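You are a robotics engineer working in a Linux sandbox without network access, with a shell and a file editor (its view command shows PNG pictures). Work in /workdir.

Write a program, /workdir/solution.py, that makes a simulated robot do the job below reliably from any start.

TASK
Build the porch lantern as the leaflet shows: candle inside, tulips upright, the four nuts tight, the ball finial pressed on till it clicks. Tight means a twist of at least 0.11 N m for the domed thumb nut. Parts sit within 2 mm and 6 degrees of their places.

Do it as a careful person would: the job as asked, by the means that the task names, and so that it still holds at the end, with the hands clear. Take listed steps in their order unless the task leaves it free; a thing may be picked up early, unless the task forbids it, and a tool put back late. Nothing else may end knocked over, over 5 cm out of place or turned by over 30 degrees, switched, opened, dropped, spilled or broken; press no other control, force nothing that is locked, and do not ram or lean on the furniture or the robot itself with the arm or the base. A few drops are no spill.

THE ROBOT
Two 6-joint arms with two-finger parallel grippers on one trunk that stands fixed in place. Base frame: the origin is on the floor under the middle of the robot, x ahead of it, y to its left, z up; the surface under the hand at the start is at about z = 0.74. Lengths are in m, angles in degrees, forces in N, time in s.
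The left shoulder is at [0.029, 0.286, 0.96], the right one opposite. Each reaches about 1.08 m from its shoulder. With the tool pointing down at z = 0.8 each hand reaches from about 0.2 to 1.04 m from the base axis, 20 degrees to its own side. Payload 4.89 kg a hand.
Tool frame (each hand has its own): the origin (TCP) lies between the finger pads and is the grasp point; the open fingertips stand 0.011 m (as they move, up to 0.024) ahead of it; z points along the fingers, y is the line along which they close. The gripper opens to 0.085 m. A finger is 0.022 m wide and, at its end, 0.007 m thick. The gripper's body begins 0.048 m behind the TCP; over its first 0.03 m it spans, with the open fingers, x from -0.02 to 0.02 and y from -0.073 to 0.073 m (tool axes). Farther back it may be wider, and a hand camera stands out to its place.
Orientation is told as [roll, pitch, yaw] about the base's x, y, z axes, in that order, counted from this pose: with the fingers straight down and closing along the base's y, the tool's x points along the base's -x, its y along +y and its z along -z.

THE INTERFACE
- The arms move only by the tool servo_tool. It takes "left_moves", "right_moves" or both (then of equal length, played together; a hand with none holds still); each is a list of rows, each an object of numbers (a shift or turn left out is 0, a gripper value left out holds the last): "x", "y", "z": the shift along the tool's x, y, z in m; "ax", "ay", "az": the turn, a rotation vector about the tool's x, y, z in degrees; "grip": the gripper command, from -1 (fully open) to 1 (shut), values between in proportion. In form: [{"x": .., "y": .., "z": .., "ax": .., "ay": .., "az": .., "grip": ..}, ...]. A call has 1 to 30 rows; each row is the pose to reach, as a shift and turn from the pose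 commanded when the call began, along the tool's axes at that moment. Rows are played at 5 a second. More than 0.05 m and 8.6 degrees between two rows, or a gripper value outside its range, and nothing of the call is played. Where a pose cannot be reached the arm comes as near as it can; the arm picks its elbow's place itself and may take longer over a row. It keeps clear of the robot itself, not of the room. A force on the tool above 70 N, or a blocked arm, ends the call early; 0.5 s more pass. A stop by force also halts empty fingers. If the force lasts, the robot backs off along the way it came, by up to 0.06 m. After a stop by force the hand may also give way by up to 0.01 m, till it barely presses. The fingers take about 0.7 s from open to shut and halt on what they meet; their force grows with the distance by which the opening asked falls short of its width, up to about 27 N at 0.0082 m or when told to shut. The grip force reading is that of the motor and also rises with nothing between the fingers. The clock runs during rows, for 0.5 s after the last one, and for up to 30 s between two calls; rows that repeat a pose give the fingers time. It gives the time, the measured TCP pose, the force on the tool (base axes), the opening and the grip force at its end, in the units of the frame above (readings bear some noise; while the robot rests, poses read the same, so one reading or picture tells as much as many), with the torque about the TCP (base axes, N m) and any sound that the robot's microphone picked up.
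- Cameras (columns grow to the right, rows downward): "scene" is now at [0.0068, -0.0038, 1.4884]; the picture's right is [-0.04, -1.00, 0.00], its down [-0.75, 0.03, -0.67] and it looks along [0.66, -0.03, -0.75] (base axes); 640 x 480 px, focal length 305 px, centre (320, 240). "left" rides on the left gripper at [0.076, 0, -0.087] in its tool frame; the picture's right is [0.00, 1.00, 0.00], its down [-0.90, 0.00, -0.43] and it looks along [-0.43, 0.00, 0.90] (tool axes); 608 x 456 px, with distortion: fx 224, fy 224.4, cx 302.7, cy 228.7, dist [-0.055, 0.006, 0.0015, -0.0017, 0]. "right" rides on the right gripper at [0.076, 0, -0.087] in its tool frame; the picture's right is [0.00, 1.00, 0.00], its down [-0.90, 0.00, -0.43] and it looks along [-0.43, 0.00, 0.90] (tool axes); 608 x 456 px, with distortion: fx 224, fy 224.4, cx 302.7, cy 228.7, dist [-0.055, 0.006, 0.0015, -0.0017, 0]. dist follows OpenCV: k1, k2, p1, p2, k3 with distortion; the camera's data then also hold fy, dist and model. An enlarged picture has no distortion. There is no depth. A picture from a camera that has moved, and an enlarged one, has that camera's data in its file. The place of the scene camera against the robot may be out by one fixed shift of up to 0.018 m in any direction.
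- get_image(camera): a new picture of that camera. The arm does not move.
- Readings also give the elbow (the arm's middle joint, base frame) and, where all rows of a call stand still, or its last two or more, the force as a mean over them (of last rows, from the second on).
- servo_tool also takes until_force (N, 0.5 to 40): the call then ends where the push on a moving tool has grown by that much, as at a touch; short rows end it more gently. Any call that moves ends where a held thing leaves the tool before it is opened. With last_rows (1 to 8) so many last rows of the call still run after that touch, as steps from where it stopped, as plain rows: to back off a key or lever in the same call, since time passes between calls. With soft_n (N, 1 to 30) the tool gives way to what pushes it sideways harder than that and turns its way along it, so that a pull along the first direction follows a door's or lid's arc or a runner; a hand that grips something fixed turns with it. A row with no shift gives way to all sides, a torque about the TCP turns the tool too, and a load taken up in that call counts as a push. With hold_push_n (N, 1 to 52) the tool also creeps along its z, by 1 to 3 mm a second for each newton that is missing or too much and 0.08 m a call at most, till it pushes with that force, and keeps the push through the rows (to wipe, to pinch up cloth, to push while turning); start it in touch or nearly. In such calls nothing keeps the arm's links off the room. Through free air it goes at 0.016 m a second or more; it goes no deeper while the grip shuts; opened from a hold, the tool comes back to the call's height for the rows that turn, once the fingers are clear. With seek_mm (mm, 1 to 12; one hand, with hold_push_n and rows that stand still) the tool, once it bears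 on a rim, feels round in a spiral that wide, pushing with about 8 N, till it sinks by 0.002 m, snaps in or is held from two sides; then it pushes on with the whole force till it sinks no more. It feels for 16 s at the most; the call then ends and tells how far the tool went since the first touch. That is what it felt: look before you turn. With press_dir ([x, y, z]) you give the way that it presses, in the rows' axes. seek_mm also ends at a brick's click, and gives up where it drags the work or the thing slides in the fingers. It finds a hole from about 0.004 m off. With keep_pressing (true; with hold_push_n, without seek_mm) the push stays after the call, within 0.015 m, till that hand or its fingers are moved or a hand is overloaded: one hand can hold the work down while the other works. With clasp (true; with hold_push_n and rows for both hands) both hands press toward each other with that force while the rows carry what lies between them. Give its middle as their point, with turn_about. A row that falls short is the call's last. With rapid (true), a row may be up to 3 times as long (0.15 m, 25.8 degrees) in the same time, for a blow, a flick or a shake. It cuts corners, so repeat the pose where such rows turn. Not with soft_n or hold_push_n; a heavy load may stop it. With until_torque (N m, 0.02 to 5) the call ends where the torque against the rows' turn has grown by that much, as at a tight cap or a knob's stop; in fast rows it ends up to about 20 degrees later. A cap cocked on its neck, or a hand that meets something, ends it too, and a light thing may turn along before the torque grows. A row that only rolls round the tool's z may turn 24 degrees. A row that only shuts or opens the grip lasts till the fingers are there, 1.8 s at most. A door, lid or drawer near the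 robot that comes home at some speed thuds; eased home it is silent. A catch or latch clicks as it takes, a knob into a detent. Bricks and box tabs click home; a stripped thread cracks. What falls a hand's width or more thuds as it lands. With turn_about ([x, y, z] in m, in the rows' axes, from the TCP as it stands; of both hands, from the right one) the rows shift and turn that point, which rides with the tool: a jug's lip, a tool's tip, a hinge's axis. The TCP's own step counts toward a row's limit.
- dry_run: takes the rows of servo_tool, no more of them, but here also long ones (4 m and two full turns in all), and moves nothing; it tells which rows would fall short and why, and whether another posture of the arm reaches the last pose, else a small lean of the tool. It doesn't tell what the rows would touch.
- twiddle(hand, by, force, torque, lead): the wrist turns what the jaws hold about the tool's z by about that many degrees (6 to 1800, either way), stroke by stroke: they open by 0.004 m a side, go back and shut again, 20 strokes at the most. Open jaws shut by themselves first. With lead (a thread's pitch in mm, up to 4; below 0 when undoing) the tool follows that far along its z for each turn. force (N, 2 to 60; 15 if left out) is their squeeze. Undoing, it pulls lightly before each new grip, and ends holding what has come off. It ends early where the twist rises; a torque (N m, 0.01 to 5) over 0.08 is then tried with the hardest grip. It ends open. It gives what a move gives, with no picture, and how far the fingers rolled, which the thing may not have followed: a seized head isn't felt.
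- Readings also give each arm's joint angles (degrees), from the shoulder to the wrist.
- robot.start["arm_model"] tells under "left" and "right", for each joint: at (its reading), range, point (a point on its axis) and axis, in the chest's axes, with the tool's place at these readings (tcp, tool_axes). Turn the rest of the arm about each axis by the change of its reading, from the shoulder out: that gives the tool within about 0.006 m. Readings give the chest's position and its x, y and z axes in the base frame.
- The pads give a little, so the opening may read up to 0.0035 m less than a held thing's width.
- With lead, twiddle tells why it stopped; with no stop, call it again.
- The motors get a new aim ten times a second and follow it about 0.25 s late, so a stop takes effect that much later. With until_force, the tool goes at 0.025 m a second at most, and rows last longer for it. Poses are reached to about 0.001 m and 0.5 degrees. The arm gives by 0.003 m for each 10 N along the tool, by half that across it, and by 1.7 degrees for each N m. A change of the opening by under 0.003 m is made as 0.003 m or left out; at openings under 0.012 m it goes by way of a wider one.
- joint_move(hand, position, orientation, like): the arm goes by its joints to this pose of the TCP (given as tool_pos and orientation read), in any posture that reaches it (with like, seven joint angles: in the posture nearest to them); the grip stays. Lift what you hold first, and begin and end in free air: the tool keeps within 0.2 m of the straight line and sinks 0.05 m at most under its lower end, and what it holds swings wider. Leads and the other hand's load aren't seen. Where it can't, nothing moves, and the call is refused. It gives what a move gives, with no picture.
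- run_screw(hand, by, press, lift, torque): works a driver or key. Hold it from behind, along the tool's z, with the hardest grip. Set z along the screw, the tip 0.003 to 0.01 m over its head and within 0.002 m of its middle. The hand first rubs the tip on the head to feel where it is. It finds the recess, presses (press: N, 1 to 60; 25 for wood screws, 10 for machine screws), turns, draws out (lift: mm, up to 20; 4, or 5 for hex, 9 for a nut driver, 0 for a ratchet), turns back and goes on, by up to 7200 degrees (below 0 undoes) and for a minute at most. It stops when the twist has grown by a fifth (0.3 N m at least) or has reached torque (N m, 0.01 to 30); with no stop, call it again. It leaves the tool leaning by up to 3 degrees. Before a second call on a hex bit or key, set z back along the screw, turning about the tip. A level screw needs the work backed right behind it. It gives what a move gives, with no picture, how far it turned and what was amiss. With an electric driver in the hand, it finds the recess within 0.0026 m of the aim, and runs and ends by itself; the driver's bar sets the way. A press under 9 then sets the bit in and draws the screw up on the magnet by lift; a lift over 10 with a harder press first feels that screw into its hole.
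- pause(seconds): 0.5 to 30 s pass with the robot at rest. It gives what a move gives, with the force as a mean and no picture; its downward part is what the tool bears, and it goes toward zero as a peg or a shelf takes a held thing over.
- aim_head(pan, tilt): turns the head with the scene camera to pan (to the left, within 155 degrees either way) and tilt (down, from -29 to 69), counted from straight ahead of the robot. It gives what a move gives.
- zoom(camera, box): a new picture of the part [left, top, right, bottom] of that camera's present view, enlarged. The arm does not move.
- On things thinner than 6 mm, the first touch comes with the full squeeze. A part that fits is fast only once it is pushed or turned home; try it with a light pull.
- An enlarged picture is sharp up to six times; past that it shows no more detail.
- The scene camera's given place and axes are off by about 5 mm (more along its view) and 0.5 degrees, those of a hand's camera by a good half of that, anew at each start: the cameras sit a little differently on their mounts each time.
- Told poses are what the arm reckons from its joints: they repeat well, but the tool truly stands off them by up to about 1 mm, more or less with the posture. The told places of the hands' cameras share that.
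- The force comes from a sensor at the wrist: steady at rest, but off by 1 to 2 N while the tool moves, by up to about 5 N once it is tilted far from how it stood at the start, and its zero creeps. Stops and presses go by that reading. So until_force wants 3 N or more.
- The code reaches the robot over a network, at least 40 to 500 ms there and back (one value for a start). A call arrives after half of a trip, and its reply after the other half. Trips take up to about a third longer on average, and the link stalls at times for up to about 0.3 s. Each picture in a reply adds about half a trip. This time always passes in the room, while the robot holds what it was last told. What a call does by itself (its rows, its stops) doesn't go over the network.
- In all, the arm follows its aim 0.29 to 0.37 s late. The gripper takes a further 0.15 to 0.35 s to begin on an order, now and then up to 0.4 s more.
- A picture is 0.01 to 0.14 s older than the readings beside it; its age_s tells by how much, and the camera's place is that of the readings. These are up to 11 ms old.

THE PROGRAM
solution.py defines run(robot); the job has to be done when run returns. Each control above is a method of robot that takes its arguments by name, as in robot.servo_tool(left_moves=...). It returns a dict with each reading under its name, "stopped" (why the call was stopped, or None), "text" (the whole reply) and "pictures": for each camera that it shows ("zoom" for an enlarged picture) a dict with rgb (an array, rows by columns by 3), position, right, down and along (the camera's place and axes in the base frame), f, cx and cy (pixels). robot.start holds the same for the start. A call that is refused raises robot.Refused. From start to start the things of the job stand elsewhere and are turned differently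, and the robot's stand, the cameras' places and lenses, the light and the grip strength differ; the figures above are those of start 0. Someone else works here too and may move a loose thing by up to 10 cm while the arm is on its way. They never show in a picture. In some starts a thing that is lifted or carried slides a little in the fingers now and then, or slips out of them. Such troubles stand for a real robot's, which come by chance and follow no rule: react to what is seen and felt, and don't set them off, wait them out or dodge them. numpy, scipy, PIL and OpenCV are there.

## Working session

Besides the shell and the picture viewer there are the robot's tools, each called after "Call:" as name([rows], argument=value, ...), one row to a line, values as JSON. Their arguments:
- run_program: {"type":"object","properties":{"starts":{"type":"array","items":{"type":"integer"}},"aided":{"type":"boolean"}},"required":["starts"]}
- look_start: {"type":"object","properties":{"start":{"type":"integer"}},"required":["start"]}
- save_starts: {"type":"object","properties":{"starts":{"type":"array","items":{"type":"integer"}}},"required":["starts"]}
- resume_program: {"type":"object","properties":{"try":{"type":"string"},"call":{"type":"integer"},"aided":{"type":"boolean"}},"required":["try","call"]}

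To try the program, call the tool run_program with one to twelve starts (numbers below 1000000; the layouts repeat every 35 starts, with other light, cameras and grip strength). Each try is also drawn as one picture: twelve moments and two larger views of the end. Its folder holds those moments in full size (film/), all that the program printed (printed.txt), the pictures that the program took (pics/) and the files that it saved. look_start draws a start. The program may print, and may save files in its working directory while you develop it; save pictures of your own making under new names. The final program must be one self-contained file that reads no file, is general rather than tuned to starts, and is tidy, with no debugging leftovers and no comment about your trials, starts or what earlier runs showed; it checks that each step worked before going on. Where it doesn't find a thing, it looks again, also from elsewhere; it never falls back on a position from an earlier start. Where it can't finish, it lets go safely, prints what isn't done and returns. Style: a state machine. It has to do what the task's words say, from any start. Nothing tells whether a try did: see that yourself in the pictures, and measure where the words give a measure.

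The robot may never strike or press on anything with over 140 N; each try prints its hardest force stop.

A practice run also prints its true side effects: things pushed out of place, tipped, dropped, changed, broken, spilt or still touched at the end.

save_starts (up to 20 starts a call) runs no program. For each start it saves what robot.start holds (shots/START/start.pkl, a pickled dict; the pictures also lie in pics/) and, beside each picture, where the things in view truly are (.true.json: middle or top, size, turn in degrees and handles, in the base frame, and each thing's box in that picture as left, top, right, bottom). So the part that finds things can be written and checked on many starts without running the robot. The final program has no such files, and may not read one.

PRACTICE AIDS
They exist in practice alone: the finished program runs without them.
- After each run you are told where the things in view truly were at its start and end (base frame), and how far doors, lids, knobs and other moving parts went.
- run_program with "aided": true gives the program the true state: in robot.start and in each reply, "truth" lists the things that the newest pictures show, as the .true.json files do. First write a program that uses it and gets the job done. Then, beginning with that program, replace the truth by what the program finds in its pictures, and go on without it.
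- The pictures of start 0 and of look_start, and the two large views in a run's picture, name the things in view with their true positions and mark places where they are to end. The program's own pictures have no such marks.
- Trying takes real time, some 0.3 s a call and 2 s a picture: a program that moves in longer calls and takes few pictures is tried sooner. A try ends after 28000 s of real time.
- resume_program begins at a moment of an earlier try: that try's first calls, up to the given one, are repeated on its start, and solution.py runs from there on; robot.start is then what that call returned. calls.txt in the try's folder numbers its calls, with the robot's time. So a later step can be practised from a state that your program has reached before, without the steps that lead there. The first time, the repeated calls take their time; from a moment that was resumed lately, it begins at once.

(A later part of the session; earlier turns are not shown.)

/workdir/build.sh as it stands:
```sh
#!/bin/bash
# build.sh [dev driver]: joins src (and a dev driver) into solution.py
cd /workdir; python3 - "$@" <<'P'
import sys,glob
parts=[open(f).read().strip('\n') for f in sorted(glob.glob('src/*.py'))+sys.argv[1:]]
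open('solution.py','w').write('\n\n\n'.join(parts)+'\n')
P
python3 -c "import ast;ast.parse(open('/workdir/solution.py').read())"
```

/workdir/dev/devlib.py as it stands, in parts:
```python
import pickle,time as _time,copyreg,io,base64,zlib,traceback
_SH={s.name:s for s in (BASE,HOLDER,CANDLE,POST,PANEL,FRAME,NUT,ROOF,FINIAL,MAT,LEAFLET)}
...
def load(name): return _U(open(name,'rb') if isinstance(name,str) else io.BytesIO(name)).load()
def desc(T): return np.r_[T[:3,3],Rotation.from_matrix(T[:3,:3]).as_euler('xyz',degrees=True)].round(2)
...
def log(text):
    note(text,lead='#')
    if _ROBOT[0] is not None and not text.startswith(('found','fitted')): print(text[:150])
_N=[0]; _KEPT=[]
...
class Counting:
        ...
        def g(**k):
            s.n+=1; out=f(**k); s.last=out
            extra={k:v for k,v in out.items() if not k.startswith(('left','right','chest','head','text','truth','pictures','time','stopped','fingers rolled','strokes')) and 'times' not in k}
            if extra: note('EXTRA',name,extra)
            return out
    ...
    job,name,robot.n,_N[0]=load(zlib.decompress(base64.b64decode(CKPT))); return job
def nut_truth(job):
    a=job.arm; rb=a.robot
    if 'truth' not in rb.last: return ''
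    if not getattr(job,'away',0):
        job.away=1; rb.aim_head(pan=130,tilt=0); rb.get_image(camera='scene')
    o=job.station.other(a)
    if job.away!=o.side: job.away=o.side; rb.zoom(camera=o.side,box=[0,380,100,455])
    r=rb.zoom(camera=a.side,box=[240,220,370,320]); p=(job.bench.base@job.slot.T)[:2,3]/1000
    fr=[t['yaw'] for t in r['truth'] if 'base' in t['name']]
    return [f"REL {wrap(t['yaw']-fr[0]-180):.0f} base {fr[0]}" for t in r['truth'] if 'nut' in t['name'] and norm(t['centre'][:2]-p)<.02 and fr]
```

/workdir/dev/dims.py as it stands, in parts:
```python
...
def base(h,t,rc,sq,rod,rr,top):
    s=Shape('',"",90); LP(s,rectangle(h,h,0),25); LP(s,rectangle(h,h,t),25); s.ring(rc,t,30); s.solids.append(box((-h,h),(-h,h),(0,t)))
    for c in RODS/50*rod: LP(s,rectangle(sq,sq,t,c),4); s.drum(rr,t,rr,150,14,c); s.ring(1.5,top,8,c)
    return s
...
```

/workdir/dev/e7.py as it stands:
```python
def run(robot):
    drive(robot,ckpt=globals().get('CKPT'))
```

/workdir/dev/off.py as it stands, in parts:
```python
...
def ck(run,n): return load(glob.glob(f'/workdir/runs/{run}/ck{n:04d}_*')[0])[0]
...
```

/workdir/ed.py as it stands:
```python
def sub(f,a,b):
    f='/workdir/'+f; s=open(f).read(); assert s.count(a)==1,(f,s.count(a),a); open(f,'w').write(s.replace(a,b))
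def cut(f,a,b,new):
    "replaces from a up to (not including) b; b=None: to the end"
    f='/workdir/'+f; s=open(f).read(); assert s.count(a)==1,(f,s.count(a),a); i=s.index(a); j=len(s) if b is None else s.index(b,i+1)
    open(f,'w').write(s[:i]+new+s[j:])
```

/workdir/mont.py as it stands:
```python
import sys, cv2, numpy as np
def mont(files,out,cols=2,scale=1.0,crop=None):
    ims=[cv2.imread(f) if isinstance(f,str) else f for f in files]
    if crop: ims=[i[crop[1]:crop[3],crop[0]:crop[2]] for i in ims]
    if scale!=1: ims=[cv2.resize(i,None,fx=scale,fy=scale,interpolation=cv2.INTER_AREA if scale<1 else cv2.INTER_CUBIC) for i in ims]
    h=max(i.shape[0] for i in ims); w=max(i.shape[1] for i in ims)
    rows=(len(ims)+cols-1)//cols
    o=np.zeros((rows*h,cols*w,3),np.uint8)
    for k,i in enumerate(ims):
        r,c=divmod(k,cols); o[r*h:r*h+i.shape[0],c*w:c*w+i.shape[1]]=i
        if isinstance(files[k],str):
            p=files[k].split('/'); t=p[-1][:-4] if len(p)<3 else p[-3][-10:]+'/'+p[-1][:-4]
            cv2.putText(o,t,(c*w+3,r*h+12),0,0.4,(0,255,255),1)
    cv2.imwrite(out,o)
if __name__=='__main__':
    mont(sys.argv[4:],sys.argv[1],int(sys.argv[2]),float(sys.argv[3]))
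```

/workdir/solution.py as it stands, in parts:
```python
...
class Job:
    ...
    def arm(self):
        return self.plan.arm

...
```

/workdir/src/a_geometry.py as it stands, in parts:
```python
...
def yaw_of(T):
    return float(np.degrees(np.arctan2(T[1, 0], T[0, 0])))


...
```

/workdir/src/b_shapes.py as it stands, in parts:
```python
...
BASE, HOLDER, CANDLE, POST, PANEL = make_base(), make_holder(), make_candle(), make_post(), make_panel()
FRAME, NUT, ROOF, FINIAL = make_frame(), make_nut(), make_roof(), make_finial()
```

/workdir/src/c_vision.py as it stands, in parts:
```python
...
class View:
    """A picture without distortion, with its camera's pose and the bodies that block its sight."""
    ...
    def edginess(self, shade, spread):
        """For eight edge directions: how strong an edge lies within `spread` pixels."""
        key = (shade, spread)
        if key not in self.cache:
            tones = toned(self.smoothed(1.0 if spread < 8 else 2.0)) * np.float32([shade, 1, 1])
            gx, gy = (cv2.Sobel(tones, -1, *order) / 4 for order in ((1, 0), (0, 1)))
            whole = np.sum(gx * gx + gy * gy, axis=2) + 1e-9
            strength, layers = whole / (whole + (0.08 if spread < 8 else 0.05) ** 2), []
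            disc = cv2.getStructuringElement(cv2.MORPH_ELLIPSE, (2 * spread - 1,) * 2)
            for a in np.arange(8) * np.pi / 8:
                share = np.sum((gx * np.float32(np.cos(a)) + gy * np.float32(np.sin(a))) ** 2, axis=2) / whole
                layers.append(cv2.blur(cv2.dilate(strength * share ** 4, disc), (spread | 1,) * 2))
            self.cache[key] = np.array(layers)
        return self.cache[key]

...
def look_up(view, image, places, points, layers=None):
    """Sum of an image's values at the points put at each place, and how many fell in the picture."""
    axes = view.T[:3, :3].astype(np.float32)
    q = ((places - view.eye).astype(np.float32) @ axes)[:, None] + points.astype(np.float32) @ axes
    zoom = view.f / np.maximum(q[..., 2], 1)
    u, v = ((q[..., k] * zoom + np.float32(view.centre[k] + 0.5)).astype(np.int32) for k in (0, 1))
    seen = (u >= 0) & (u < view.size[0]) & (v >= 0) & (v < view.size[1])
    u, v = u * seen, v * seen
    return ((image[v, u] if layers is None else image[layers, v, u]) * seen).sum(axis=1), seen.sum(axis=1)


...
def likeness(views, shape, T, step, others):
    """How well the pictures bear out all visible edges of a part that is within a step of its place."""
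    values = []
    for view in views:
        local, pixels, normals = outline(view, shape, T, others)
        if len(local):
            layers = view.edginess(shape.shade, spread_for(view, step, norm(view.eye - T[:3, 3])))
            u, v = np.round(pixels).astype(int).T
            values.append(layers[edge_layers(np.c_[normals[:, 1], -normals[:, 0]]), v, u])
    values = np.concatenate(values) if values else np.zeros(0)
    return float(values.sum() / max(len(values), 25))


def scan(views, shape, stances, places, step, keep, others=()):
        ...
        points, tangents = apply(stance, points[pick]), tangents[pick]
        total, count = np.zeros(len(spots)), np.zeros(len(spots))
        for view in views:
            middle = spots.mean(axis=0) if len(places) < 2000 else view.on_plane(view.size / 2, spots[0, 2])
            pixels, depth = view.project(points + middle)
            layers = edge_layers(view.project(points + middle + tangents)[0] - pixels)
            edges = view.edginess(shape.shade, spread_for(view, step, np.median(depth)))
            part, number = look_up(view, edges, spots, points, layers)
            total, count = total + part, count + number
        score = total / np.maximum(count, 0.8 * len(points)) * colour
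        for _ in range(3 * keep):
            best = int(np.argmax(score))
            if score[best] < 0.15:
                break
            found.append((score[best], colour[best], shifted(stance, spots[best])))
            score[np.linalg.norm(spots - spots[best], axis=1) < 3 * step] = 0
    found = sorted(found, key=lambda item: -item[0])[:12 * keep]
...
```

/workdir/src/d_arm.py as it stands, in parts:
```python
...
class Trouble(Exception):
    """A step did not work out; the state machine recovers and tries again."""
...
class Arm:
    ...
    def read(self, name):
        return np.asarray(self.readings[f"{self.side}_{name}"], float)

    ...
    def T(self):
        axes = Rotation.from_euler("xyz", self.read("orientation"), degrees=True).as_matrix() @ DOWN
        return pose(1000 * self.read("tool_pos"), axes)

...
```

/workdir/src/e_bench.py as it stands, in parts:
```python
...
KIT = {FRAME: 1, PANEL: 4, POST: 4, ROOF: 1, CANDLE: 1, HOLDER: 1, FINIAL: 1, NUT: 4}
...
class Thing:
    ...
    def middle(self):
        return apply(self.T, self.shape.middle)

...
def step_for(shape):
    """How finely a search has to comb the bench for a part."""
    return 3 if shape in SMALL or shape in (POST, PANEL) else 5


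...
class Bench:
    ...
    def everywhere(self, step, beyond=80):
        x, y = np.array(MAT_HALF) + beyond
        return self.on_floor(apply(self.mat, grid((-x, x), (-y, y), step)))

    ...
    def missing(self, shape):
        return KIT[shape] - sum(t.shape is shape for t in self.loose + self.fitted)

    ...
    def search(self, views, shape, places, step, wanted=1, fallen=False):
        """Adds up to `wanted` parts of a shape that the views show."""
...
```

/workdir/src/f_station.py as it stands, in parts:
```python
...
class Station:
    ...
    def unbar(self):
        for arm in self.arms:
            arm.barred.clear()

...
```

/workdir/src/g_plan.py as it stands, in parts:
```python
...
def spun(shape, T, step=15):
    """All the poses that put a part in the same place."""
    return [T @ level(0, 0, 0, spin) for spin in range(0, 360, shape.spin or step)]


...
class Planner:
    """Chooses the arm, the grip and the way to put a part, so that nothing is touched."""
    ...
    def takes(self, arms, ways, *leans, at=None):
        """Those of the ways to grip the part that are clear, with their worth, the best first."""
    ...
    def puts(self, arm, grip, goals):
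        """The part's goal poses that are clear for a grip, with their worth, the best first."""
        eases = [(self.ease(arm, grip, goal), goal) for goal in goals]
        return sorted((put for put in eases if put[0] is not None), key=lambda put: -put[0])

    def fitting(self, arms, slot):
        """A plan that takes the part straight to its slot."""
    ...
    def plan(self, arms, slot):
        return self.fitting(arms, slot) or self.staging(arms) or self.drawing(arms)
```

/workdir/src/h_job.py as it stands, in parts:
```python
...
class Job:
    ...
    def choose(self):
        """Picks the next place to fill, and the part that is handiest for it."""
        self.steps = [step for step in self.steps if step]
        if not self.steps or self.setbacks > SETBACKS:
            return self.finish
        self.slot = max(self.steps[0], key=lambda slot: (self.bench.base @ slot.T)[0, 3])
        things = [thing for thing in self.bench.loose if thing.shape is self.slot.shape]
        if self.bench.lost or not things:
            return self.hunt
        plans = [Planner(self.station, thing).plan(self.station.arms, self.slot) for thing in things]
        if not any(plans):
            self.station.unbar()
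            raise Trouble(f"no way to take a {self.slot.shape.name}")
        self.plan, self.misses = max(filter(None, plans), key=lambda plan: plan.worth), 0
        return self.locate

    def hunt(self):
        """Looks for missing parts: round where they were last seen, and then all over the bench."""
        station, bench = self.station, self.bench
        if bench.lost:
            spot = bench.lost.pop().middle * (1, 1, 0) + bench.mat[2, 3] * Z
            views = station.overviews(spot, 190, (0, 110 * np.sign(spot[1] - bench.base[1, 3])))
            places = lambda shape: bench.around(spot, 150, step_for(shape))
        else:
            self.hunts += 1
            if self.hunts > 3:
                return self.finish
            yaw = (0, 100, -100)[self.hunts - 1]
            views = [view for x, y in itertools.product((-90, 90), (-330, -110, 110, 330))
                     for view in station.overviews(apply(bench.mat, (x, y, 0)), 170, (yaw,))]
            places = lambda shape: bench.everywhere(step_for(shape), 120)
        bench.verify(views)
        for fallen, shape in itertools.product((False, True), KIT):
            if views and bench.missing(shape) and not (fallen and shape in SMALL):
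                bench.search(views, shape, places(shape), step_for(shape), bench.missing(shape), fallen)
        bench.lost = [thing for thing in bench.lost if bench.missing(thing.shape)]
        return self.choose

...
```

```bash
cd /workdir; cat dev/off.py | head -50; cat dev/fake.py; cat dev/u6.py | head -40
```

```text
import sys,glob,pickle,os
sys.path.insert(0,'/workdir')
from mont import mont
for _f in sorted(glob.glob('/workdir/src/*.py'))+['/workdir/dev/devlib.py']: exec(compile(open(_f).read(),_f,'exec'))
def draw(view,items,scale=1,others=()):
    im=cv2.resize(view.rgb[:,:,::-1],None,fx=scale,fy=scale,interpolation=cv2.INTER_CUBIC).copy()
    for sh,T in items:
        l,px,n=outline(view,sh,T,others)
        for p in px:
            q=(p+.5)*scale-.5; cv2.circle(im,(int(round(q[0]*16)),int(round(q[1]*16))),14,(255,0,255),-1,cv2.LINE_AA,4)
    return im
import json
def picture(run,call):
    d=f'/workdir/runs/{run}'
    calls=[int(l.split()[0]) for l in open(d+'/calls.txt') if 'zoom' in l]
    fs=sorted(glob.glob(d+'/pics/*_zoom.json'),key=lambda f:int(os.path.basename(f).split('_')[0])); f=fs[calls.index(call)-len(calls)]
    p=json.load(open(f)); p['rgb']=cv2.imread(f[:-4]+'png')[:,:,::-1]; return p
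def ck(run,n): return load(glob.glob(f'/workdir/runs/{run}/ck{n:04d}_*')[0])[0]
def shot(run,call,arm,opening=None):
    v=View(picture(run,call),arm.correction,arm.offset); v.tool=v.told@inverse(arm.mount)
    v.blockers=[(fingers(round(arm.opening if opening is None else opening))+HAND[:1],v.tool,1.5)]; return v
def crop(view,items,point,half=40,scale=4,others=()):
    im=draw(view,items,scale,others); p=((view.project(point)[0]+.5)*scale).astype(int); h=half*scale
    return np.pad(im,((h,h),(h,h),(0,0)))[max(p[1],0):max(p[1],0)+2*h,max(p[0],0):max(p[0],0)+2*h]
"""Kinematic dry run of the whole state machine on saved layouts (no vision, no physics)."""
exec(open("/workdir/dev/off.py").read())
import time,random
NAMES={'lantern base':BASE,'candle holder':HOLDER,'battery candle':CANDLE,'grooved corner post':POST,'tulip panel':PANEL,'lantern top frame':FRAME,'lantern roof':ROOF,'domed thumb nut':NUT,'ball finial':FINIAL}
QUIET=[True]; LINES=[]
def note(*a,lead='  .'):
    t=' '.join([lead]+[str(x) for x in a]); LINES.append(t)
    if not QUIET[0]: print(t,flush=True)
def log(t): note(t,lead='#')
class Ref(Exception): pass
class Fake:
    Refused=Ref
    def __init__(s,n): s.start=pickle.load(open(f'/workdir/shots/{n}/start.pkl','rb')); s.rows=0; s.last={}
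def layout(n,job,rng):
    seen={}
    for c in ('scene','left','right'):
        for t in json.load(open(f'/workdir/shots/{n}/pics/000_{c}.true.json'))['things']: seen[(t['name'],tuple(t['centre']))]=t
    T=list(seen.values()); b=job.bench
    fr=[t for t in T if 'frame' in t['name']][0]
    F=level(fr['centre'][0]*1000,fr['centre'][1]*1000,749,fr['yaw']+90); b.mat=F@MATOFF; b.leaflet=b.mat@LEAFOFF
    for t in T:
        sh=NAMES.get(t['name']); c=np.array(t['centre'])*1000
        if sh is BASE: b.base=level(c[0],c[1],749,t['yaw'])
        elif sh in SMALL: b.add(sh,shifted(resting(sh,LYING.get(sh,90),t['yaw']+90),(*c[:2],b.floor(c))))
        elif sh: b.add(sh,level(c[0],c[1],761 if sh is FRAME else b.floor(c,-10),t['yaw']+(90*rng.integers(4) if sh is POST else 0)))
    for sh in KIT:
        while b.missing(sh)>0:
            p=apply(b.mat,(rng.uniform(-170,120),rng.uniform(-380,380),0)); p[2]=b.floor(p)
            P=shifted(resting(sh,LYING.get(sh,90) if sh in SMALL else 0,rng.uniform(0,360)),p)
            if Bodies([(sh.solids,P)]).clearance(Bodies(b.things()),30)>=18: b.add(sh,P)
_j=ck('024_start22',607) if glob.glob('/workdir/runs/024_start22/ck0607*') else load(sorted(glob.glob('/workdir/runs/024_start22/ck*'))[0])[0]
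_j=load(sorted(glob.glob('/workdir/runs/024_start22/ck*'))[0])[0]
MATOFF=inverse(level(670,255,749,0))@_j.bench.mat; MATOFF[2,3]=0; LEAFOFF=inverse(_j.bench.mat)@_j.bench.leaflet
def play(self,poses,opening=None,**o):
    poses=list(poses); T=self.T; stop=None
    for P in poses:
        d,a=gap(T,P)
        if d>50 or a>8.6: raise Trouble(f'ROW TOO LONG {d:.0f} {a:.1f}')
        s=self.chain.solve(P)
        if s is None or not self.chain.allows(s[0],0): note('UNREACHABLE ROW',desc(P),lead='#'); break
        T=P; self.robot.rows+=1
    if o.get('until_force') and self.held and JOB[0].plan.slot:
        j=JOB[0]; floor=j.over_seat({NUT:6,FINIAL:0 if o['until_force']>20 else 5}.get(j.slot.shape,0))
        if T[2,3]<floor[2,3]: T=floor; stop='force'
        if o['until_force']>20: self.heard='snap'
    self.readings[self.side+'_tool_pos']=T[:3,3]/1000
    self.readings[self.side+'_orientation']=Rotation.from_matrix(T[:3,:3]@DOWN.T).as_euler('xyz',degrees=True)
    if opening is not None: self.readings[self.side+'_opening']=(opening or JOB[0].plan.grip.width)/1000
    return stop
JOB=[None]
Arm.play=play; Arm.look=lambda s,p:type('V',(),{'blockers':[]})()
Station.measure=Station.measure_held=Station.measure_both=Station.find_lantern=lambda *a:None
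Station.measure_fitted=lambda s,arm,slot:Fit(s.bench.base@slot.T,1,99,1)
Bench.verify=lambda *a:None
Job.twist=lambda *a,**k:True
Job.strain=lambda *a,**k:0.14
def calibrate(views,shape,guess,c):
    if len(views)<6: note('FEW CAL VIEWS',len(views),lead='#')
    return c,guess
Bench.search_base=lambda s,*a:s.base
Bench.refine_mat=Bench.search=lambda *a:None
Station.find_mat=lambda s:None
def dry(n,seed=0,tweak=None):
    r=Fake(n); job=JOB[0]=Job(r); rng=np.random.default_rng(seed); LINES.clear(); layout(n,job,rng)
    if tweak: tweak(job,rng)
    state=job.survey; t=time.time(); grasps=0
    while state:
        note(f'[{r.rows}] {state.__name__}',job.slot.shape.name if job.slot else '',job.plan.arm.side if job.plan else '',lead='')
        grasps+=state.__name__=='grasp'
        if grasps>70: log('LOOP'); break
        state=job.advance(state)
    bad=[l for l in LINES if l.startswith('#') and 'fitted' not in l or 'SHORT' in l]
    print(n,seed,'base',desc(job.bench.base)[[0,1,5]].round(),'rows',r.rows,'grasps',grasps,f'{time.time()-t:.0f}s',*[b[:110] for b in bad[:6]+bad[6:][-1:]],sep=' | ',flush=True)
    return job
if __name__=='__main__':
    import warnings; warnings.simplefilter('ignore')
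    if sys.argv[1]=='v': QUIET[0]=False; sys.argv.pop(1)
    for a in sys.argv[1:]: dry(*map(int,a.split(':')))
exec(open('/workdir/dev/fake.py').read().split("if __name__")[0])
import warnings; warnings.simplefilter('ignore')
def built(n,shape):
    r=Fake(n); job=JOB[0]=Job(r); layout(n,job,np.random.default_rng(0)); b=job.bench; S=job.station; b.surveyed=True
    for a in S.arms: S.park(a)
    while job.steps[0][0].shape is not shape:
        for sl in job.steps.pop(0): b.fitted.append(Thing(sl.shape,sl.T)); b.loose.remove([t for t in b.loose if t.shape is sl.shape][0])
    b.loose=[t for t in b.loose if t.shape is not shape]
    return job
def trial(job,shape,T):
    b=job.bench; LINES.clear(); keep_f=list(b.fitted); keep_s=[list(s) for s in job.steps]; keep_l=list(b.loose); b.add(shape,T)
    state=job.choose; job.setbacks=0; g=0; job.plan=None
    while state and len(b.fitted)==len(keep_f) and job.setbacks<5:
        g+=state.__name__=='grasp'; note(state.__name__); state=job.advance(state)
    ok=len(b.fitted)>len(keep_f); b.fitted=keep_f; job.steps=keep_s; b.loose=keep_l; b.lost=[]; job.station.unbar()
    for a in job.station.arms: a.held=None; a.play.__self__.readings[a.side+'_tool_pos']=a.home[:3,3]/1000; a.readings[a.side+'_orientation']=[0,0,0]
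    return ok,g,[l for l in LINES if l.startswith('#') and 'fitted' not in l][:1]
if __name__=='__main__':
  shape=globals()[sys.argv[1]]; box_=eval(sys.argv[2]); N=int(sys.argv[3])
  for n in map(int,sys.argv[4:]):
    job=built(n,shape); b=job.bench; rng=np.random.default_rng(n); res=[]; t0=time.time()
    while len(res)<N:
        q=np.array((rng.uniform(*box_[0]),rng.uniform(*box_[1]),0)); p=apply(b.mat,q); p[2]=b.floor(p); h=rng.uniform(0,360)
        P=shifted(resting(shape,LYING.get(shape,90) if shape in SMALL or os.environ.get('LIE') else 0,h),p)
        if Bodies([(shape.solids,P)]).clearance(Bodies(b.things()),30)<float(os.environ.get('ROOM',10)) or Bodies([(shape.solids,P)]).clearance(Bodies(b.room()),1)<-0.5: continue
        res.append(trial(job,shape,P))
        if not res[-1][0] or res[-1][2]: print('   ',n,q[:2].round(),p.round(),round(h),res[-1],flush=True)
    print(n,'ok',sum(r[0] for r in res),'of',N,'grasps',np.mean([r[1] for r in res]),f'{time.time()-t0:.0f}s',flush=True)
```

```bash
cd /workdir/dev; sed -i "s/^    bad=\[l for l in LINES if l.startswith('#') and 'fitted' not in l or 'SHORT' in l\]/    bad=[l for l in LINES if l.startswith('#') and 'fitted' not in l and 'stands' not in l or 'SHORT' in l or ('] leave' in l and 'nut' not in l and 'finial' not in l)]/" fake.py; (OMP_NUM_THREADS=1 python3 fake.py $(seq 0 2 24) > ../tmp/fa.txt 2>&1 &  OMP_NUM_THREADS=1 python3 fake.py $(seq 1 2 23) > ../tmp/fb.txt 2>&1; wait); cat ../tmp/fa.txt ../tmp/fb.txt | cut -c1-220
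```

```text
0 | 0 | base | [615.  -6.  87.] | rows | 3863 | grasps | 25 | 47s | # the lantern is built
2 | 0 | base | [388. -53. -19.] | rows | 4024 | grasps | 27 | 66s | # the lantern is built
4 | 0 | base | [552. -43.  80.] | rows | 4051 | grasps | 26 | 62s | # the lantern is built
6 | 0 | base | [535.  60. -90.] | rows | 3692 | grasps | 24 | 33s | # the lantern is built
8 | 0 | base | [ 521.  -66. -164.] | rows | 3790 | grasps | 24 | 28s | # the lantern is built
10 | 0 | base | [412. -35. -14.] | rows | 3716 | grasps | 24 | 32s | # the lantern is built
12 | 0 | base | [470.  88. -92.] | rows | 3694 | grasps | 25 | 36s | # the lantern is built
14 | 0 | base | [ 427.  -18. -100.] | rows | 4090 | grasps | 27 | 38s | # the lantern is built
16 | 0 | base | [452.  73. 148.] | rows | 3933 | grasps | 25 | 70s |   . FELL SHORT False [ 201.23  306.53  818.99 -180.    -33.   -167.91] [237.76 314.36 809.29 180.    35.    12 | # locate: no clear way for the right a
18 | 0 | base | [614. 121. -78.] | rows | 3963 | grasps | 27 | 43s | # the lantern is built
20 | 0 | base | [677.   7. -90.] | rows | 3727 | grasps | 24 | 36s | # the lantern is built
22 | 0 | base | [554. -50. 180.] | rows | 3814 | grasps | 25 | 33s | # the lantern is built
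24 | 0 | base | [ 442.   38. -112.] | rows | 4194 | grasps | 27 | 32s | # the lantern is built
1 | 0 | base | [575.  30.  91.] | rows | 3799 | grasps | 25 | 55s | # the lantern is built
3 | 0 | base | [474.  73. -89.] | rows | 3899 | grasps | 26 | 53s | # the lantern is built
5 | 0 | base | [775.  46. -76.] | rows | 3755 | grasps | 25 | 40s |  [1585] leave panel right | # the lantern is built
7 | 0 | base | [682.   3.  19.] | rows | 3727 | grasps | 25 | 38s | # the lantern is built
9 | 0 | base | [485. 110. -90.] | rows | 3915 | grasps | 26 | 33s | # the lantern is built
11 | 0 | base | [ 713.   27. -162.] | rows | 3837 | grasps | 25 | 29s | # the lantern is built
13 | 0 | base | [ 421.  -51. -114.] | rows | 3866 | grasps | 25 | 42s | # the lantern is built
15 | 0 | base | [509.  84. -81.] | rows | 3994 | grasps | 27 | 37s | # the lantern is built
17 | 0 | base | [635. -29. -90.] | rows | 3827 | grasps | 25 | 30s | # the lantern is built
19 | 0 | base | [410.  65.  90.] | rows | 3917 | grasps | 25 | 42s | # the lantern is built
21 | 0 | base | [634. -63.  88.] | rows | 3807 | grasps | 25 | 32s | # the lantern is built
23 | 0 | base | [361.  52. -80.] | rows | 3815 | grasps | 24 | 59s | # the lantern is built
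```

```bash
cd /workdir/dev; cat > u7.py <<'P'
exec(open("/workdir/dev/off.py").read())
import warnings; warnings.simplefilter('ignore')
job=ck('025_start5',238); S=job.station; b=job.bench
for slot in job.steps[0]:
  print('slot',desc(b.base@slot.T))
  for t in [t for t in b.loose if t.shape is PANEL]:
    P=Planner(S,t); print(' panel',t.middle.round())
    for lean in (0,15,30,45,-15,-30):
        tk=P.takes(S.arms,grips,lean)
        print('   ',lean,[(a.side,round(e,1),int(yaw_of(g.T)),len(P.puts(a,g,spun(PANEL,b.base@slot.T)))) for e,a,g in tk])
P
python3 u7.py
```

```text
slot [762.83  93.19 770.59   0.     0.    13.48]
 panel [ 759. -111.  807.]
    0 [('right', np.float64(5.6), 180, 0), ('right', np.float64(5.3), 0, 0)]
    15 []
    30 []
    45 []
    -15 []
    -30 []
 panel [ 804. -112.  807.]
    0 [('right', np.float64(5.3), 180, 0), ('right', np.float64(5.1), 0, 0)]
    15 []
    30 []
    45 []
    -15 []
    -30 []
slot [725.86  32.91 770.59   0.     0.   103.48]
 panel [ 759. -111.  807.]
    0 [('right', np.float64(5.6), 180, 2), ('right', np.float64(5.3), 0, 2)]
    15 []
    30 []
    45 []
    -15 []
    -30 []
 panel [ 804. -112.  807.]
    0 [('right', np.float64(5.3), 180, 2), ('right', np.float64(5.1), 0, 2)]
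    15 []
    30 []
    45 []
    -15 []
    -30 []
```

```bash
cd /workdir/dev; ls ../runs/025_start5/ | grep choose | tr '\n' ' '; grep "choose" ../runs/025_start5/log.txt | head -9; cat > u7.py <<'P'
exec(open("/workdir/dev/off.py").read())
import warnings,time; warnings.simplefilter('ignore')
job=ck('025_start5',int(sys.argv[1])); S=job.station; b=job.bench
step=[s for s in job.steps if s][0]; t0=time.time()
for slot in step:
  print('slot',desc(b.base@slot.T)[:2],[(int(t.middle[0]),p and (p.arm.side,round(float(p.worth),1))) for t in b.loose if t.shape is slot.shape for p in [Planner(S,t).fitting(S.arms,slot)]])
print(time.time()-t0)
P
python3 u7.py $(grep "choose post" ../runs/025_start5/log.txt | tail -1 | sed 's/.*\[\([0-9]*\) .*/\1/')
```

```text
ck0046_choose.pkl ck0054_choose.pkl ck0077_choose.pkl ck0101_choose.pkl ck0126_choose.pkl ck0146_choose.pkl ck0170_choose.pkl ck0194_choose.pkl ck0216_choose.pkl ck0238_choose.pkl ck0254_choose.pkl ck0273_choose.pkl ck0292_choose.pkl ck0313_choose.pkl ck0330_choose.pkl ck0343_choose.pkl ck0347_choose.pkl ck0398_choose.pkl ck0415_choose.pkl ck0469_choose.pkl ck0486_choose.pkl ck0532_choose.pkl ck0549_choose.pkl ck0566_choose.pkl ck0612_choose.pkl ck0634_choose.pkl ck0650_choose.pkl ck0678_choose.pkl  [46 t=97 k0] choose  
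 [54 t=150 k2] choose holder 
 [77 t=196 k13] choose holder right
 [101 t=245 k24] choose candle right
 [126 t=305 k32] choose post left
 [146 t=349 k40] choose post left
 [170 t=400 k48] choose post left
 [194 t=448 k56] choose post left
 [216 t=494 k64] choose panel left
slot [762.98  93.79] [(759, None), (714, ('left', 8.0)), (804, None), (669, ('left', 8.2))]
slot [726.39  33.28] [(759, ('right', 10.9)), (714, ('right', 11.1)), (804, ('right', 10.6)), (669, ('right', 11.3))]
slot [786.9   -3.31] [(759, ('right', 11.3)), (714, ('right', 11.5)), (804, ('right', 11.1)), (669, ('right', 11.7))]
slot [823.49  57.2 ] [(759, None), (714, ('left', 7.4)), (804, None), (669, ('left', 7.5))]
0.6445825099945068
```

```bash
cd /workdir; python3 - <<'P'
from ed import *
f='src/h_job.py'
cut(f,'''        plans = [Planner(self.station, thing).plan(self.station.arms, self.slot) for thing in things]''','    def hunt(self):','''        arms, planners = self.station.arms, [Planner(self.station, thing) for thing in things]
        plans = list(filter(None, (planner.plan(arms, self.slot) for planner in planners)))
        if not plans:
            self.station.unbar()
            raise Trouble(f"no way to take a {self.slot.shape.name}")
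        uses = {planner.thing: sum(bool(planner.fitting(arms, slot)) for slot in self.steps[0] if slot is not self.slot)
                for planner in planners}
        self.plan, self.misses = max(plans, key=lambda plan: plan.worth - 10 * uses[plan.thing]), 0
        return self.locate

''')
sub(f,'"""Picks the next place to fill, and the part that is handiest for it."""','"""Picks the next place to fill, and a part that is handy for it and least needed for the others."""')
P
cd dev; (OMP_NUM_THREADS=1 python3 fake.py 5 11 2 > ../tmp/fa.txt 2>&1 &  OMP_NUM_THREADS=1 python3 fake.py 7 23 20 > ../tmp/fb.txt 2>&1; wait); cat ../tmp/fa.txt ../tmp/fb.txt | cut -c1-220; cd ..; python3 - <<'P'
s=open('/workdir/dev/devlib.py').read()
s=s[:s.index('def nut_truth')]
s=s.replace("import pickle,","import warnings; warnings.simplefilter('ignore')\nimport pickle,",1).replace("startswith(('found','fitted'))","startswith(('found','fitted','the nut stands'))")
open('/workdir/dev/devlib.py','w').write(s)
P
./build.sh dev/devlib.py dev/e7.py
```

```text
5 | 0 | base | [775.  46. -76.] | rows | 3728 | grasps | 24 | 33s | # the lantern is built
11 | 0 | base | [ 713.   27. -162.] | rows | 3837 | grasps | 25 | 42s | # the lantern is built
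2 | 0 | base | [388. -53. -19.] | rows | 4024 | grasps | 27 | 56s | # the lantern is built
7 | 0 | base | [682.   3.  19.] | rows | 3727 | grasps | 25 | 43s | # the lantern is built
23 | 0 | base | [361.  52. -80.] | rows | 3815 | grasps | 24 | 65s | # the lantern is built
20 | 0 | base | [677.   7. -90.] | rows | 3727 | grasps | 24 | 35s | # the lantern is built
```

Call:
run_program(starts=[35,36,38,41,42,43,44,45,47,49,51,54], aided=true)

```text
start 35: the simulator could not run this start; take another

start 36: the simulator could not run this start; take another

start 38: the simulator could not run this start; take another

start 41: the simulator could not run this start; take another

start 42: the simulator could not run this start; take another

start 43: the simulator could not run this start; take another

start 44: the simulator could not run this start; take another

start 45: the simulator could not run this start; take another

start 47: the simulator could not run this start; take another

start 49: the simulator could not run this start; take another

start 51: the simulator could not run this start; take another

start 54: the simulator could not run this start; take another
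```

```bash
cd /workdir; ls runs | tail -15; ls -la runs/026* 2>/dev/null | head -20; df -h /workdir /tmp; free -m; du -sh runs; python3 -c "
import runpy; d=runpy.run_path('solution.py'); print('loads', 'run' in d)"
```

```text
025_start23
025_start4
025_start5
026_start35
026_start36
026_start38
026_start41
026_start42
026_start43
026_start44
026_start45
026_start47
026_start49
026_start51
026_start54
runs/026_start35:
total 132
drwxr-xr-x  4 agent agent   4096 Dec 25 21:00 .
drwxr-xr-x 64 agent agent   4096 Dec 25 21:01 ..
drwxr-xr-x  2 agent agent   4096 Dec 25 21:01 .link
-rw-r--r--  1 agent agent    949 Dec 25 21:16 log.txt
drwxr-xr-x  2 agent agent   4096 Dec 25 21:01 pics
-rw-r--r--  1 agent agent      0 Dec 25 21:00 printed.txt
-rw-r--r--  1 agent agent 112299 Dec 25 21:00 solution.py

runs/026_start36:
total 132
drwxr-xr-x  4 agent agent   4096 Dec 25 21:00 .
drwxr-xr-x 64 agent agent   4096 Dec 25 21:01 ..
drwxr-xr-x  2 agent agent   4096 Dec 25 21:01 .link
-rw-r--r--  1 agent agent    953 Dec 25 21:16 log.txt
drwxr-xr-x  2 agent agent   4096 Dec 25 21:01 pics
-rw-r--r--  1 agent agent      0 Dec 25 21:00 printed.txt
-rw-r--r--  1 agent agent 112299 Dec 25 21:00 solution.py

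Filesystem      Size  Used Avail Use% Mounted on
/dev/vda        252G  3.5G   78G   5% /
/dev/vda        252G  3.5G   78G   5% /
               total        used        free      shared  buff/cache   available
Mem:            3984         318        3723          13         133        3666
Swap:              0           0           0
2.0G	runs
loads True
```

```bash
cd /workdir; for s in 35 36 38 41 42 43 44 45 47 49 51 54; do echo "== $s $(wc -l < runs/026_start$s/log.txt) $(ls runs/026_start$s/pics | wc -l) $(stat -c %y runs/026_start$s/log.txt | cut -c12-19)"; tail -1 runs/026_start$s/log.txt | cut -c1-150; done; cat runs/026_start35/log.txt; ls -la --time-style=full-iso runs/026_start35/pics | cut -c30-; dmesg 2>/dev/null | tail -5
```

```text
== 35 15 50 21:16:08
# found a holder at [ 537.1 -294.2  757.3], tilt 0, merit 0.66
== 36 15 50 21:16:01
# found a holder at [ 528.3 -231.6  757.2], tilt 0, merit 0.74
== 38 13 48 21:16:54
# found a roof at [ 537.9 -246.4  779.2], tilt 0, merit 0.72
== 41 12 48 21:16:44
# found a post at [574.6 240.6 808.1], tilt 0, merit 0.78
== 42 15 50 21:04:57
# found a holder at [ 633.1 -334.2  756.5], tilt 0, merit 0.71
== 43 12 48 21:04:58
# found a post at [569.3 129.7 808.7], tilt 0, merit 0.77
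== 44 12 48 21:05:05
# found a post at [525.3 290.3 808.1], tilt 0, merit 0.77
== 45 12 48 21:04:59
# found a post at [475.4 127.5 808.6], tilt 0, merit 0.79
== 47 12 48 21:04:46
# found a post at [621.2 261.7 808.2], tilt 0, merit 0.77
== 49 12 48 21:16:40
# found a post at [567.  173.1 808.6], tilt 0, merit 0.76
== 51 13 48 21:16:53
# found a roof at [ 510.1 -283.9  780. ], tilt 0, merit 0.72
== 54 16 48 21:16:30
# found a finial at [317.8 -81.9 758.3], tilt 83, merit 0.65
 [0 t=0 k0] survey  
  . calibrated left [ 2.23 -0.27 -4.12 -0.04 -0.1  -0.14] [614.68  -5.05 748.58   0.03  -0.01  -2.81]
  . calibrated right [-3.87  1.07  4.17 -0.08  0.07 -0.2 ] [614.28  -6.84 748.35  -0.13   0.03  -2.89]
# found a frame at [719.  306.1 765.5], tilt 0, merit 0.87
# found a panel at [ 709.6 -150.   806.3], tilt 0, merit 0.84
# found a panel at [ 664.6 -149.9  806.3], tilt 0, merit 0.81
# found a panel at [ 754.6 -150.3  806.3], tilt 0, merit 0.77
# found a panel at [ 619.4 -150.2  806.4], tilt 0, merit 0.74
# found a post at [644.3 130.6 808.3], tilt 0, merit 0.84
# found a post at [644.2 190.6 808.3], tilt 0, merit 0.82
# found a post at [724.3 130.8 808.2], tilt 0, merit 0.81
# found a post at [724.3 190.9 808.3], tilt 0, merit 0.78
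# found a roof at [ 633.3 -362.9  779.4], tilt 0, merit 0.70
# found a candle at [506.9  48.  779.5], tilt 0, merit 0.78
# found a holder at [ 537.1 -294.2  757.3], tilt 0, merit 0.66

96 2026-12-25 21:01:40.532998032 +0000 .
96 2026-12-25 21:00:43.441617381 +0000 ..
69 1970-01-01 00:00:00.000000000 +0000 000_left.json
22 1970-01-01 00:00:00.000000000 +0000 000_left.png
74 1970-01-01 00:00:00.000000000 +0000 000_right.json
43 1970-01-01 00:00:00.000000000 +0000 000_right.png
98 1970-01-01 00:00:00.000000000 +0000 000_scene.json
91 1970-01-01 00:00:00.000000000 +0000 000_scene.png
96 1970-01-01 00:00:00.000000000 +0000 004_zoom.json
32 1970-01-01 00:00:00.000000000 +0000 004_zoom.png
97 1970-01-01 00:00:00.000000000 +0000 006_zoom.json
60 1970-01-01 00:00:00.000000000 +0000 006_zoom.png
99 1970-01-01 00:00:00.000000000 +0000 009_zoom.json
61 1970-01-01 00:00:00.000000000 +0000 009_zoom.png
99 1970-01-01 00:00:00.000000000 +0000 011_zoom.json
37 1970-01-01 00:00:00.000000000 +0000 011_zoom.png
97 1970-01-01 00:00:00.000000000 +0000 014_zoom.json
68 1970-01-01 00:00:00.000000000 +0000 014_zoom.png
92 1970-01-01 00:00:00.000000000 +0000 016_zoom.json
40 1970-01-01 00:00:00.000000000 +0000 016_zoom.png
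97 1970-01-01 00:00:00.000000000 +0000 019_zoom.json
31 1970-01-01 00:00:00.000000000 +0000 019_zoom.png
01 1970-01-01 00:00:00.000000000 +0000 021_zoom.json
24 1970-01-01 00:00:00.000000000 +0000 021_zoom.png
94 1970-01-01 00:00:00.000000000 +0000 024_zoom.json
41 1970-01-01 00:00:00.000000000 +0000 024_zoom.png
97 1970-01-01 00:00:00.000000000 +0000 027_zoom.json
45 1970-01-01 00:00:00.000000000 +0000 027_zoom.png
92 1970-01-01 00:00:00.000000000 +0000 029_zoom.json
19 1970-01-01 00:00:00.000000000 +0000 029_zoom.png
95 1970-01-01 00:00:00.000000000 +0000 033_zoom.json
33 1970-01-01 00:00:00.000000000 +0000 033_zoom.png
95 1970-01-01 00:00:00.000000000 +0000 036_zoom.json
53 1970-01-01 00:00:00.000000000 +0000 036_zoom.png
96 1970-01-01 00:00:00.000000000 +0000 038_zoom.json
04 1970-01-01 00:00:00.000000000 +0000 038_zoom.png
99 1970-01-01 00:00:00.000000000 +0000 041_zoom.json
22 1970-01-01 00:00:00.000000000 +0000 041_zoom.png
95 1970-01-01 00:00:00.000000000 +0000 043_zoom.json
66 1970-01-01 00:00:00.000000000 +0000 043_zoom.png
97 1970-01-01 00:00:00.000000000 +0000 046_zoom.json
69 1970-01-01 00:00:00.000000000 +0000 046_zoom.png
98 1970-01-01 00:00:00.000000000 +0000 048_zoom.json
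18 1970-01-01 00:00:00.000000000 +0000 048_zoom.png
02 1970-01-01 00:00:00.000000000 +0000 051_zoom.json
84 1970-01-01 00:00:00.000000000 +0000 051_zoom.png
97 1970-01-01 00:00:00.000000000 +0000 053_zoom.json
09 1970-01-01 00:00:00.000000000 +0000 053_zoom.png
98 1970-01-01 00:00:00.000000000 +0000 056_zoom.json
85 1970-01-01 00:00:00.000000000 +0000 056_zoom.png
96 1970-01-01 00:00:00.000000000 +0000 058_zoom.json
86 1970-01-01 00:00:00.000000000 +0000 058_zoom.png
```

```bash
cd /workdir/dev; rm -rf ../runs/026_*/pics; cat > u8.py <<'P'
exec(open("/workdir/dev/off.py").read())
import warnings,time,resource; warnings.simplefilter('ignore')
rss=lambda: resource.getrusage(resource.RUSAGE_SELF).ru_maxrss//1024
print('start',rss())
job=ck('025_start4',int(sorted(os.path.basename(f) for f in glob.glob('/workdir/runs/025_start4/ck*'))[0][2:6])); S=job.station; b=job.bench
d='/workdir/runs/025_start4'
fs=sorted(glob.glob(d+'/pics/*_zoom.json'),key=lambda f:int(os.path.basename(f).split('_')[0]))
pics=[]
for f in fs[:26]:
    p=json.load(open(f)); p['rgb']=cv2.imread(f[:-4]+'png')[:,:,::-1]; pics.append(p)
print([(i,round(p['position'][1],2),round(p['position'][2],2)) for i,p in enumerate(pics)], pics[0]['rgb'].shape)
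idx=[int(a) for a in sys.argv[1:]]
views=[View(pics[i],None,S.arms[k//2].correction) for k,i in enumerate(idx)]
b.loose=[]; b.fixtures=[]; b.surveyed=False; t=time.process_time()
for shape in KIT:
    places = b.everywhere(step_for(shape), -15 if shape in (FRAME, PANEL, POST) else 80)
    b.search(views, shape, places, step_for(shape), b.missing(shape))
    print(shape.name,rss(),round(time.process_time()-t,1),sum(a.nbytes for v in views for a in v.cache.values())>>20)
P
OMP_NUM_THREADS=1 python3 u8.py 9 10 20 21 | cut -c1-600
```

```text
start 81
[(0, -0.02, 1.17), (1, -0.05, 1.1), (2, -0.1, 1.1), (3, -0.0, 1.1), (4, 0.11, 1.05), (5, -0.05, 1.1), (6, -0.21, 1.05), (7, 0.0, 1.1), (8, 0.08, 1.13), (9, 0.26, 1.13), (10, -0.02, 1.17), (11, -0.04, 1.09), (12, 0.01, 1.1), (13, -0.09, 1.09), (14, -0.2, 1.05), (15, -0.04, 1.1), (16, 0.12, 1.05), (17, 0.01, 1.09), (18, -0.09, 1.1), (19, -0.11, 1.13), (20, -0.3, 1.13), (21, -0.3, 1.04), (22, -0.38, 0.93), (23, -0.38, 0.91), (24, -0.05, 1.05), (25, -0.05, 1.05)] (454, 608, 3)
# found a frame at [562.5 270.7 765.8], tilt 0, merit 0.59
frame 236 3.7 95
# found a panel at [ 502.3 -173.7  806.9], tilt 0, merit 0.56
# found a panel at [ 546.6 -174.3  806.8], tilt 0, merit 0.55
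# found a panel at [ 599.2 -183.8  806.9], tilt 0, merit 0.54
# found a panel at [ 461.1 -183.5  806.9], tilt 0, merit 0.46
panel 246 8.5 104
# found a post at [560.8 103.3 808.5], tilt 0, merit 0.59
# found a post at [560.  162.3 808.5], tilt 0, merit 0.57
# found a post at [488.7  95.  808.6], tilt 0, merit 0.57
# found a post at [480.3 155.5 808.6], tilt 0, merit 0.52
post 246 11.5 108
# found a roof at [ 565.8 -347.2  779.9], tilt 0, merit 0.51
roof 246 13.6 112
# found a candle at [ 381.8 -282.4  779.9], tilt 0, merit 0.63
candle 246 14.3 116
# found a holder at [ 655.7 -382.3  756. ], tilt 18, merit 0.70
holder 340 16.5 196
# found a finial at [611.6  64.2 758.9], tilt 83, merit 0.56
finial 393 22.2 247
# found a nut at [387.4 287.6 756.9], tilt 90, merit 0.78
# found a nut at [419.7 209.  757. ], tilt 90, merit 0.49
nut 401 27.3 247
```

```bash
cd /workdir; python3 - <<'P'
from ed import *
f='src/c_vision.py'
sub(f,'''"""For eight edge directions: how strong an edge lies within `spread` pixels."""''','''"""For eight edge directions: how strong an edge lies within `spread` pixels, from 0 to 255."""''')
sub(f,'''                layers.append(cv2.blur(cv2.dilate(strength * share ** 4, disc), (spread | 1,) * 2))''','''                layers.append(cv2.blur(cv2.dilate(np.uint8(255 * strength * share ** 4 + 0.5), disc), (spread | 1,) * 2))''')
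sub(f,'''    axes = view.T[:3, :3].astype(np.float32)
    q =''','''    if len(places) > 4000:
        return np.hstack([look_up(view, image, some, points, layers) for some in np.array_split(places, 2)])
    axes = view.T[:3, :3].astype(np.float32)
    q =''')
sub(f,'''    return float(values.sum() / max(len(values), 25))''','''    return float(values.sum() / 255 / max(len(values), 25))''')
sub(f,'''            total, count = total + part, count + number''','''            total, count = total + part / 255, count + number''')
P
cd dev; OMP_NUM_THREADS=1 python3 u8.py 9 10 20 21 | cut -c1-200 | tail -n +3
```

```text
# found a frame at [562.5 270.7 765.8], tilt 0, merit 0.59
frame 172 2.9 38
# found a panel at [ 502.3 -173.7  806.9], tilt 0, merit 0.56
# found a panel at [ 546.6 -174.3  806.8], tilt 0, merit 0.55
# found a panel at [ 599.2 -183.8  806.9], tilt 0, merit 0.54
# found a panel at [ 461.1 -183.5  806.9], tilt 0, merit 0.46
panel 175 6.8 41
# found a post at [560.8 103.3 808.5], tilt 0, merit 0.59
# found a post at [560.  162.3 808.5], tilt 0, merit 0.57
# found a post at [488.7  95.  808.6], tilt 0, merit 0.57
# found a post at [480.3 155.5 808.6], tilt 0, merit 0.52
post 175 9.8 45
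# found a roof at [ 565.8 -347.2  779.9], tilt 0, merit 0.51
roof 175 11.6 49
# found a candle at [ 381.8 -282.4  779.9], tilt 0, merit 0.63
candle 179 12.2 53
# found a holder at [ 655.7 -382.3  756. ], tilt 18, merit 0.70
holder 213 13.9 76
# found a finial at [611.6  64.2 758.9], tilt 83, merit 0.56
finial 229 18.1 89
# found a nut at [387.4 287.6 756.9], tilt 90, merit 0.78
# found a nut at [419.7 209.  757. ], tilt 90, merit 0.49
nut 246 22.1 89
```

```bash
cd /workdir; ./build.sh dev/devlib.py dev/e7.py; rm -rf runs/026_*; du -sh runs
```

```text
1.9G	runs
```

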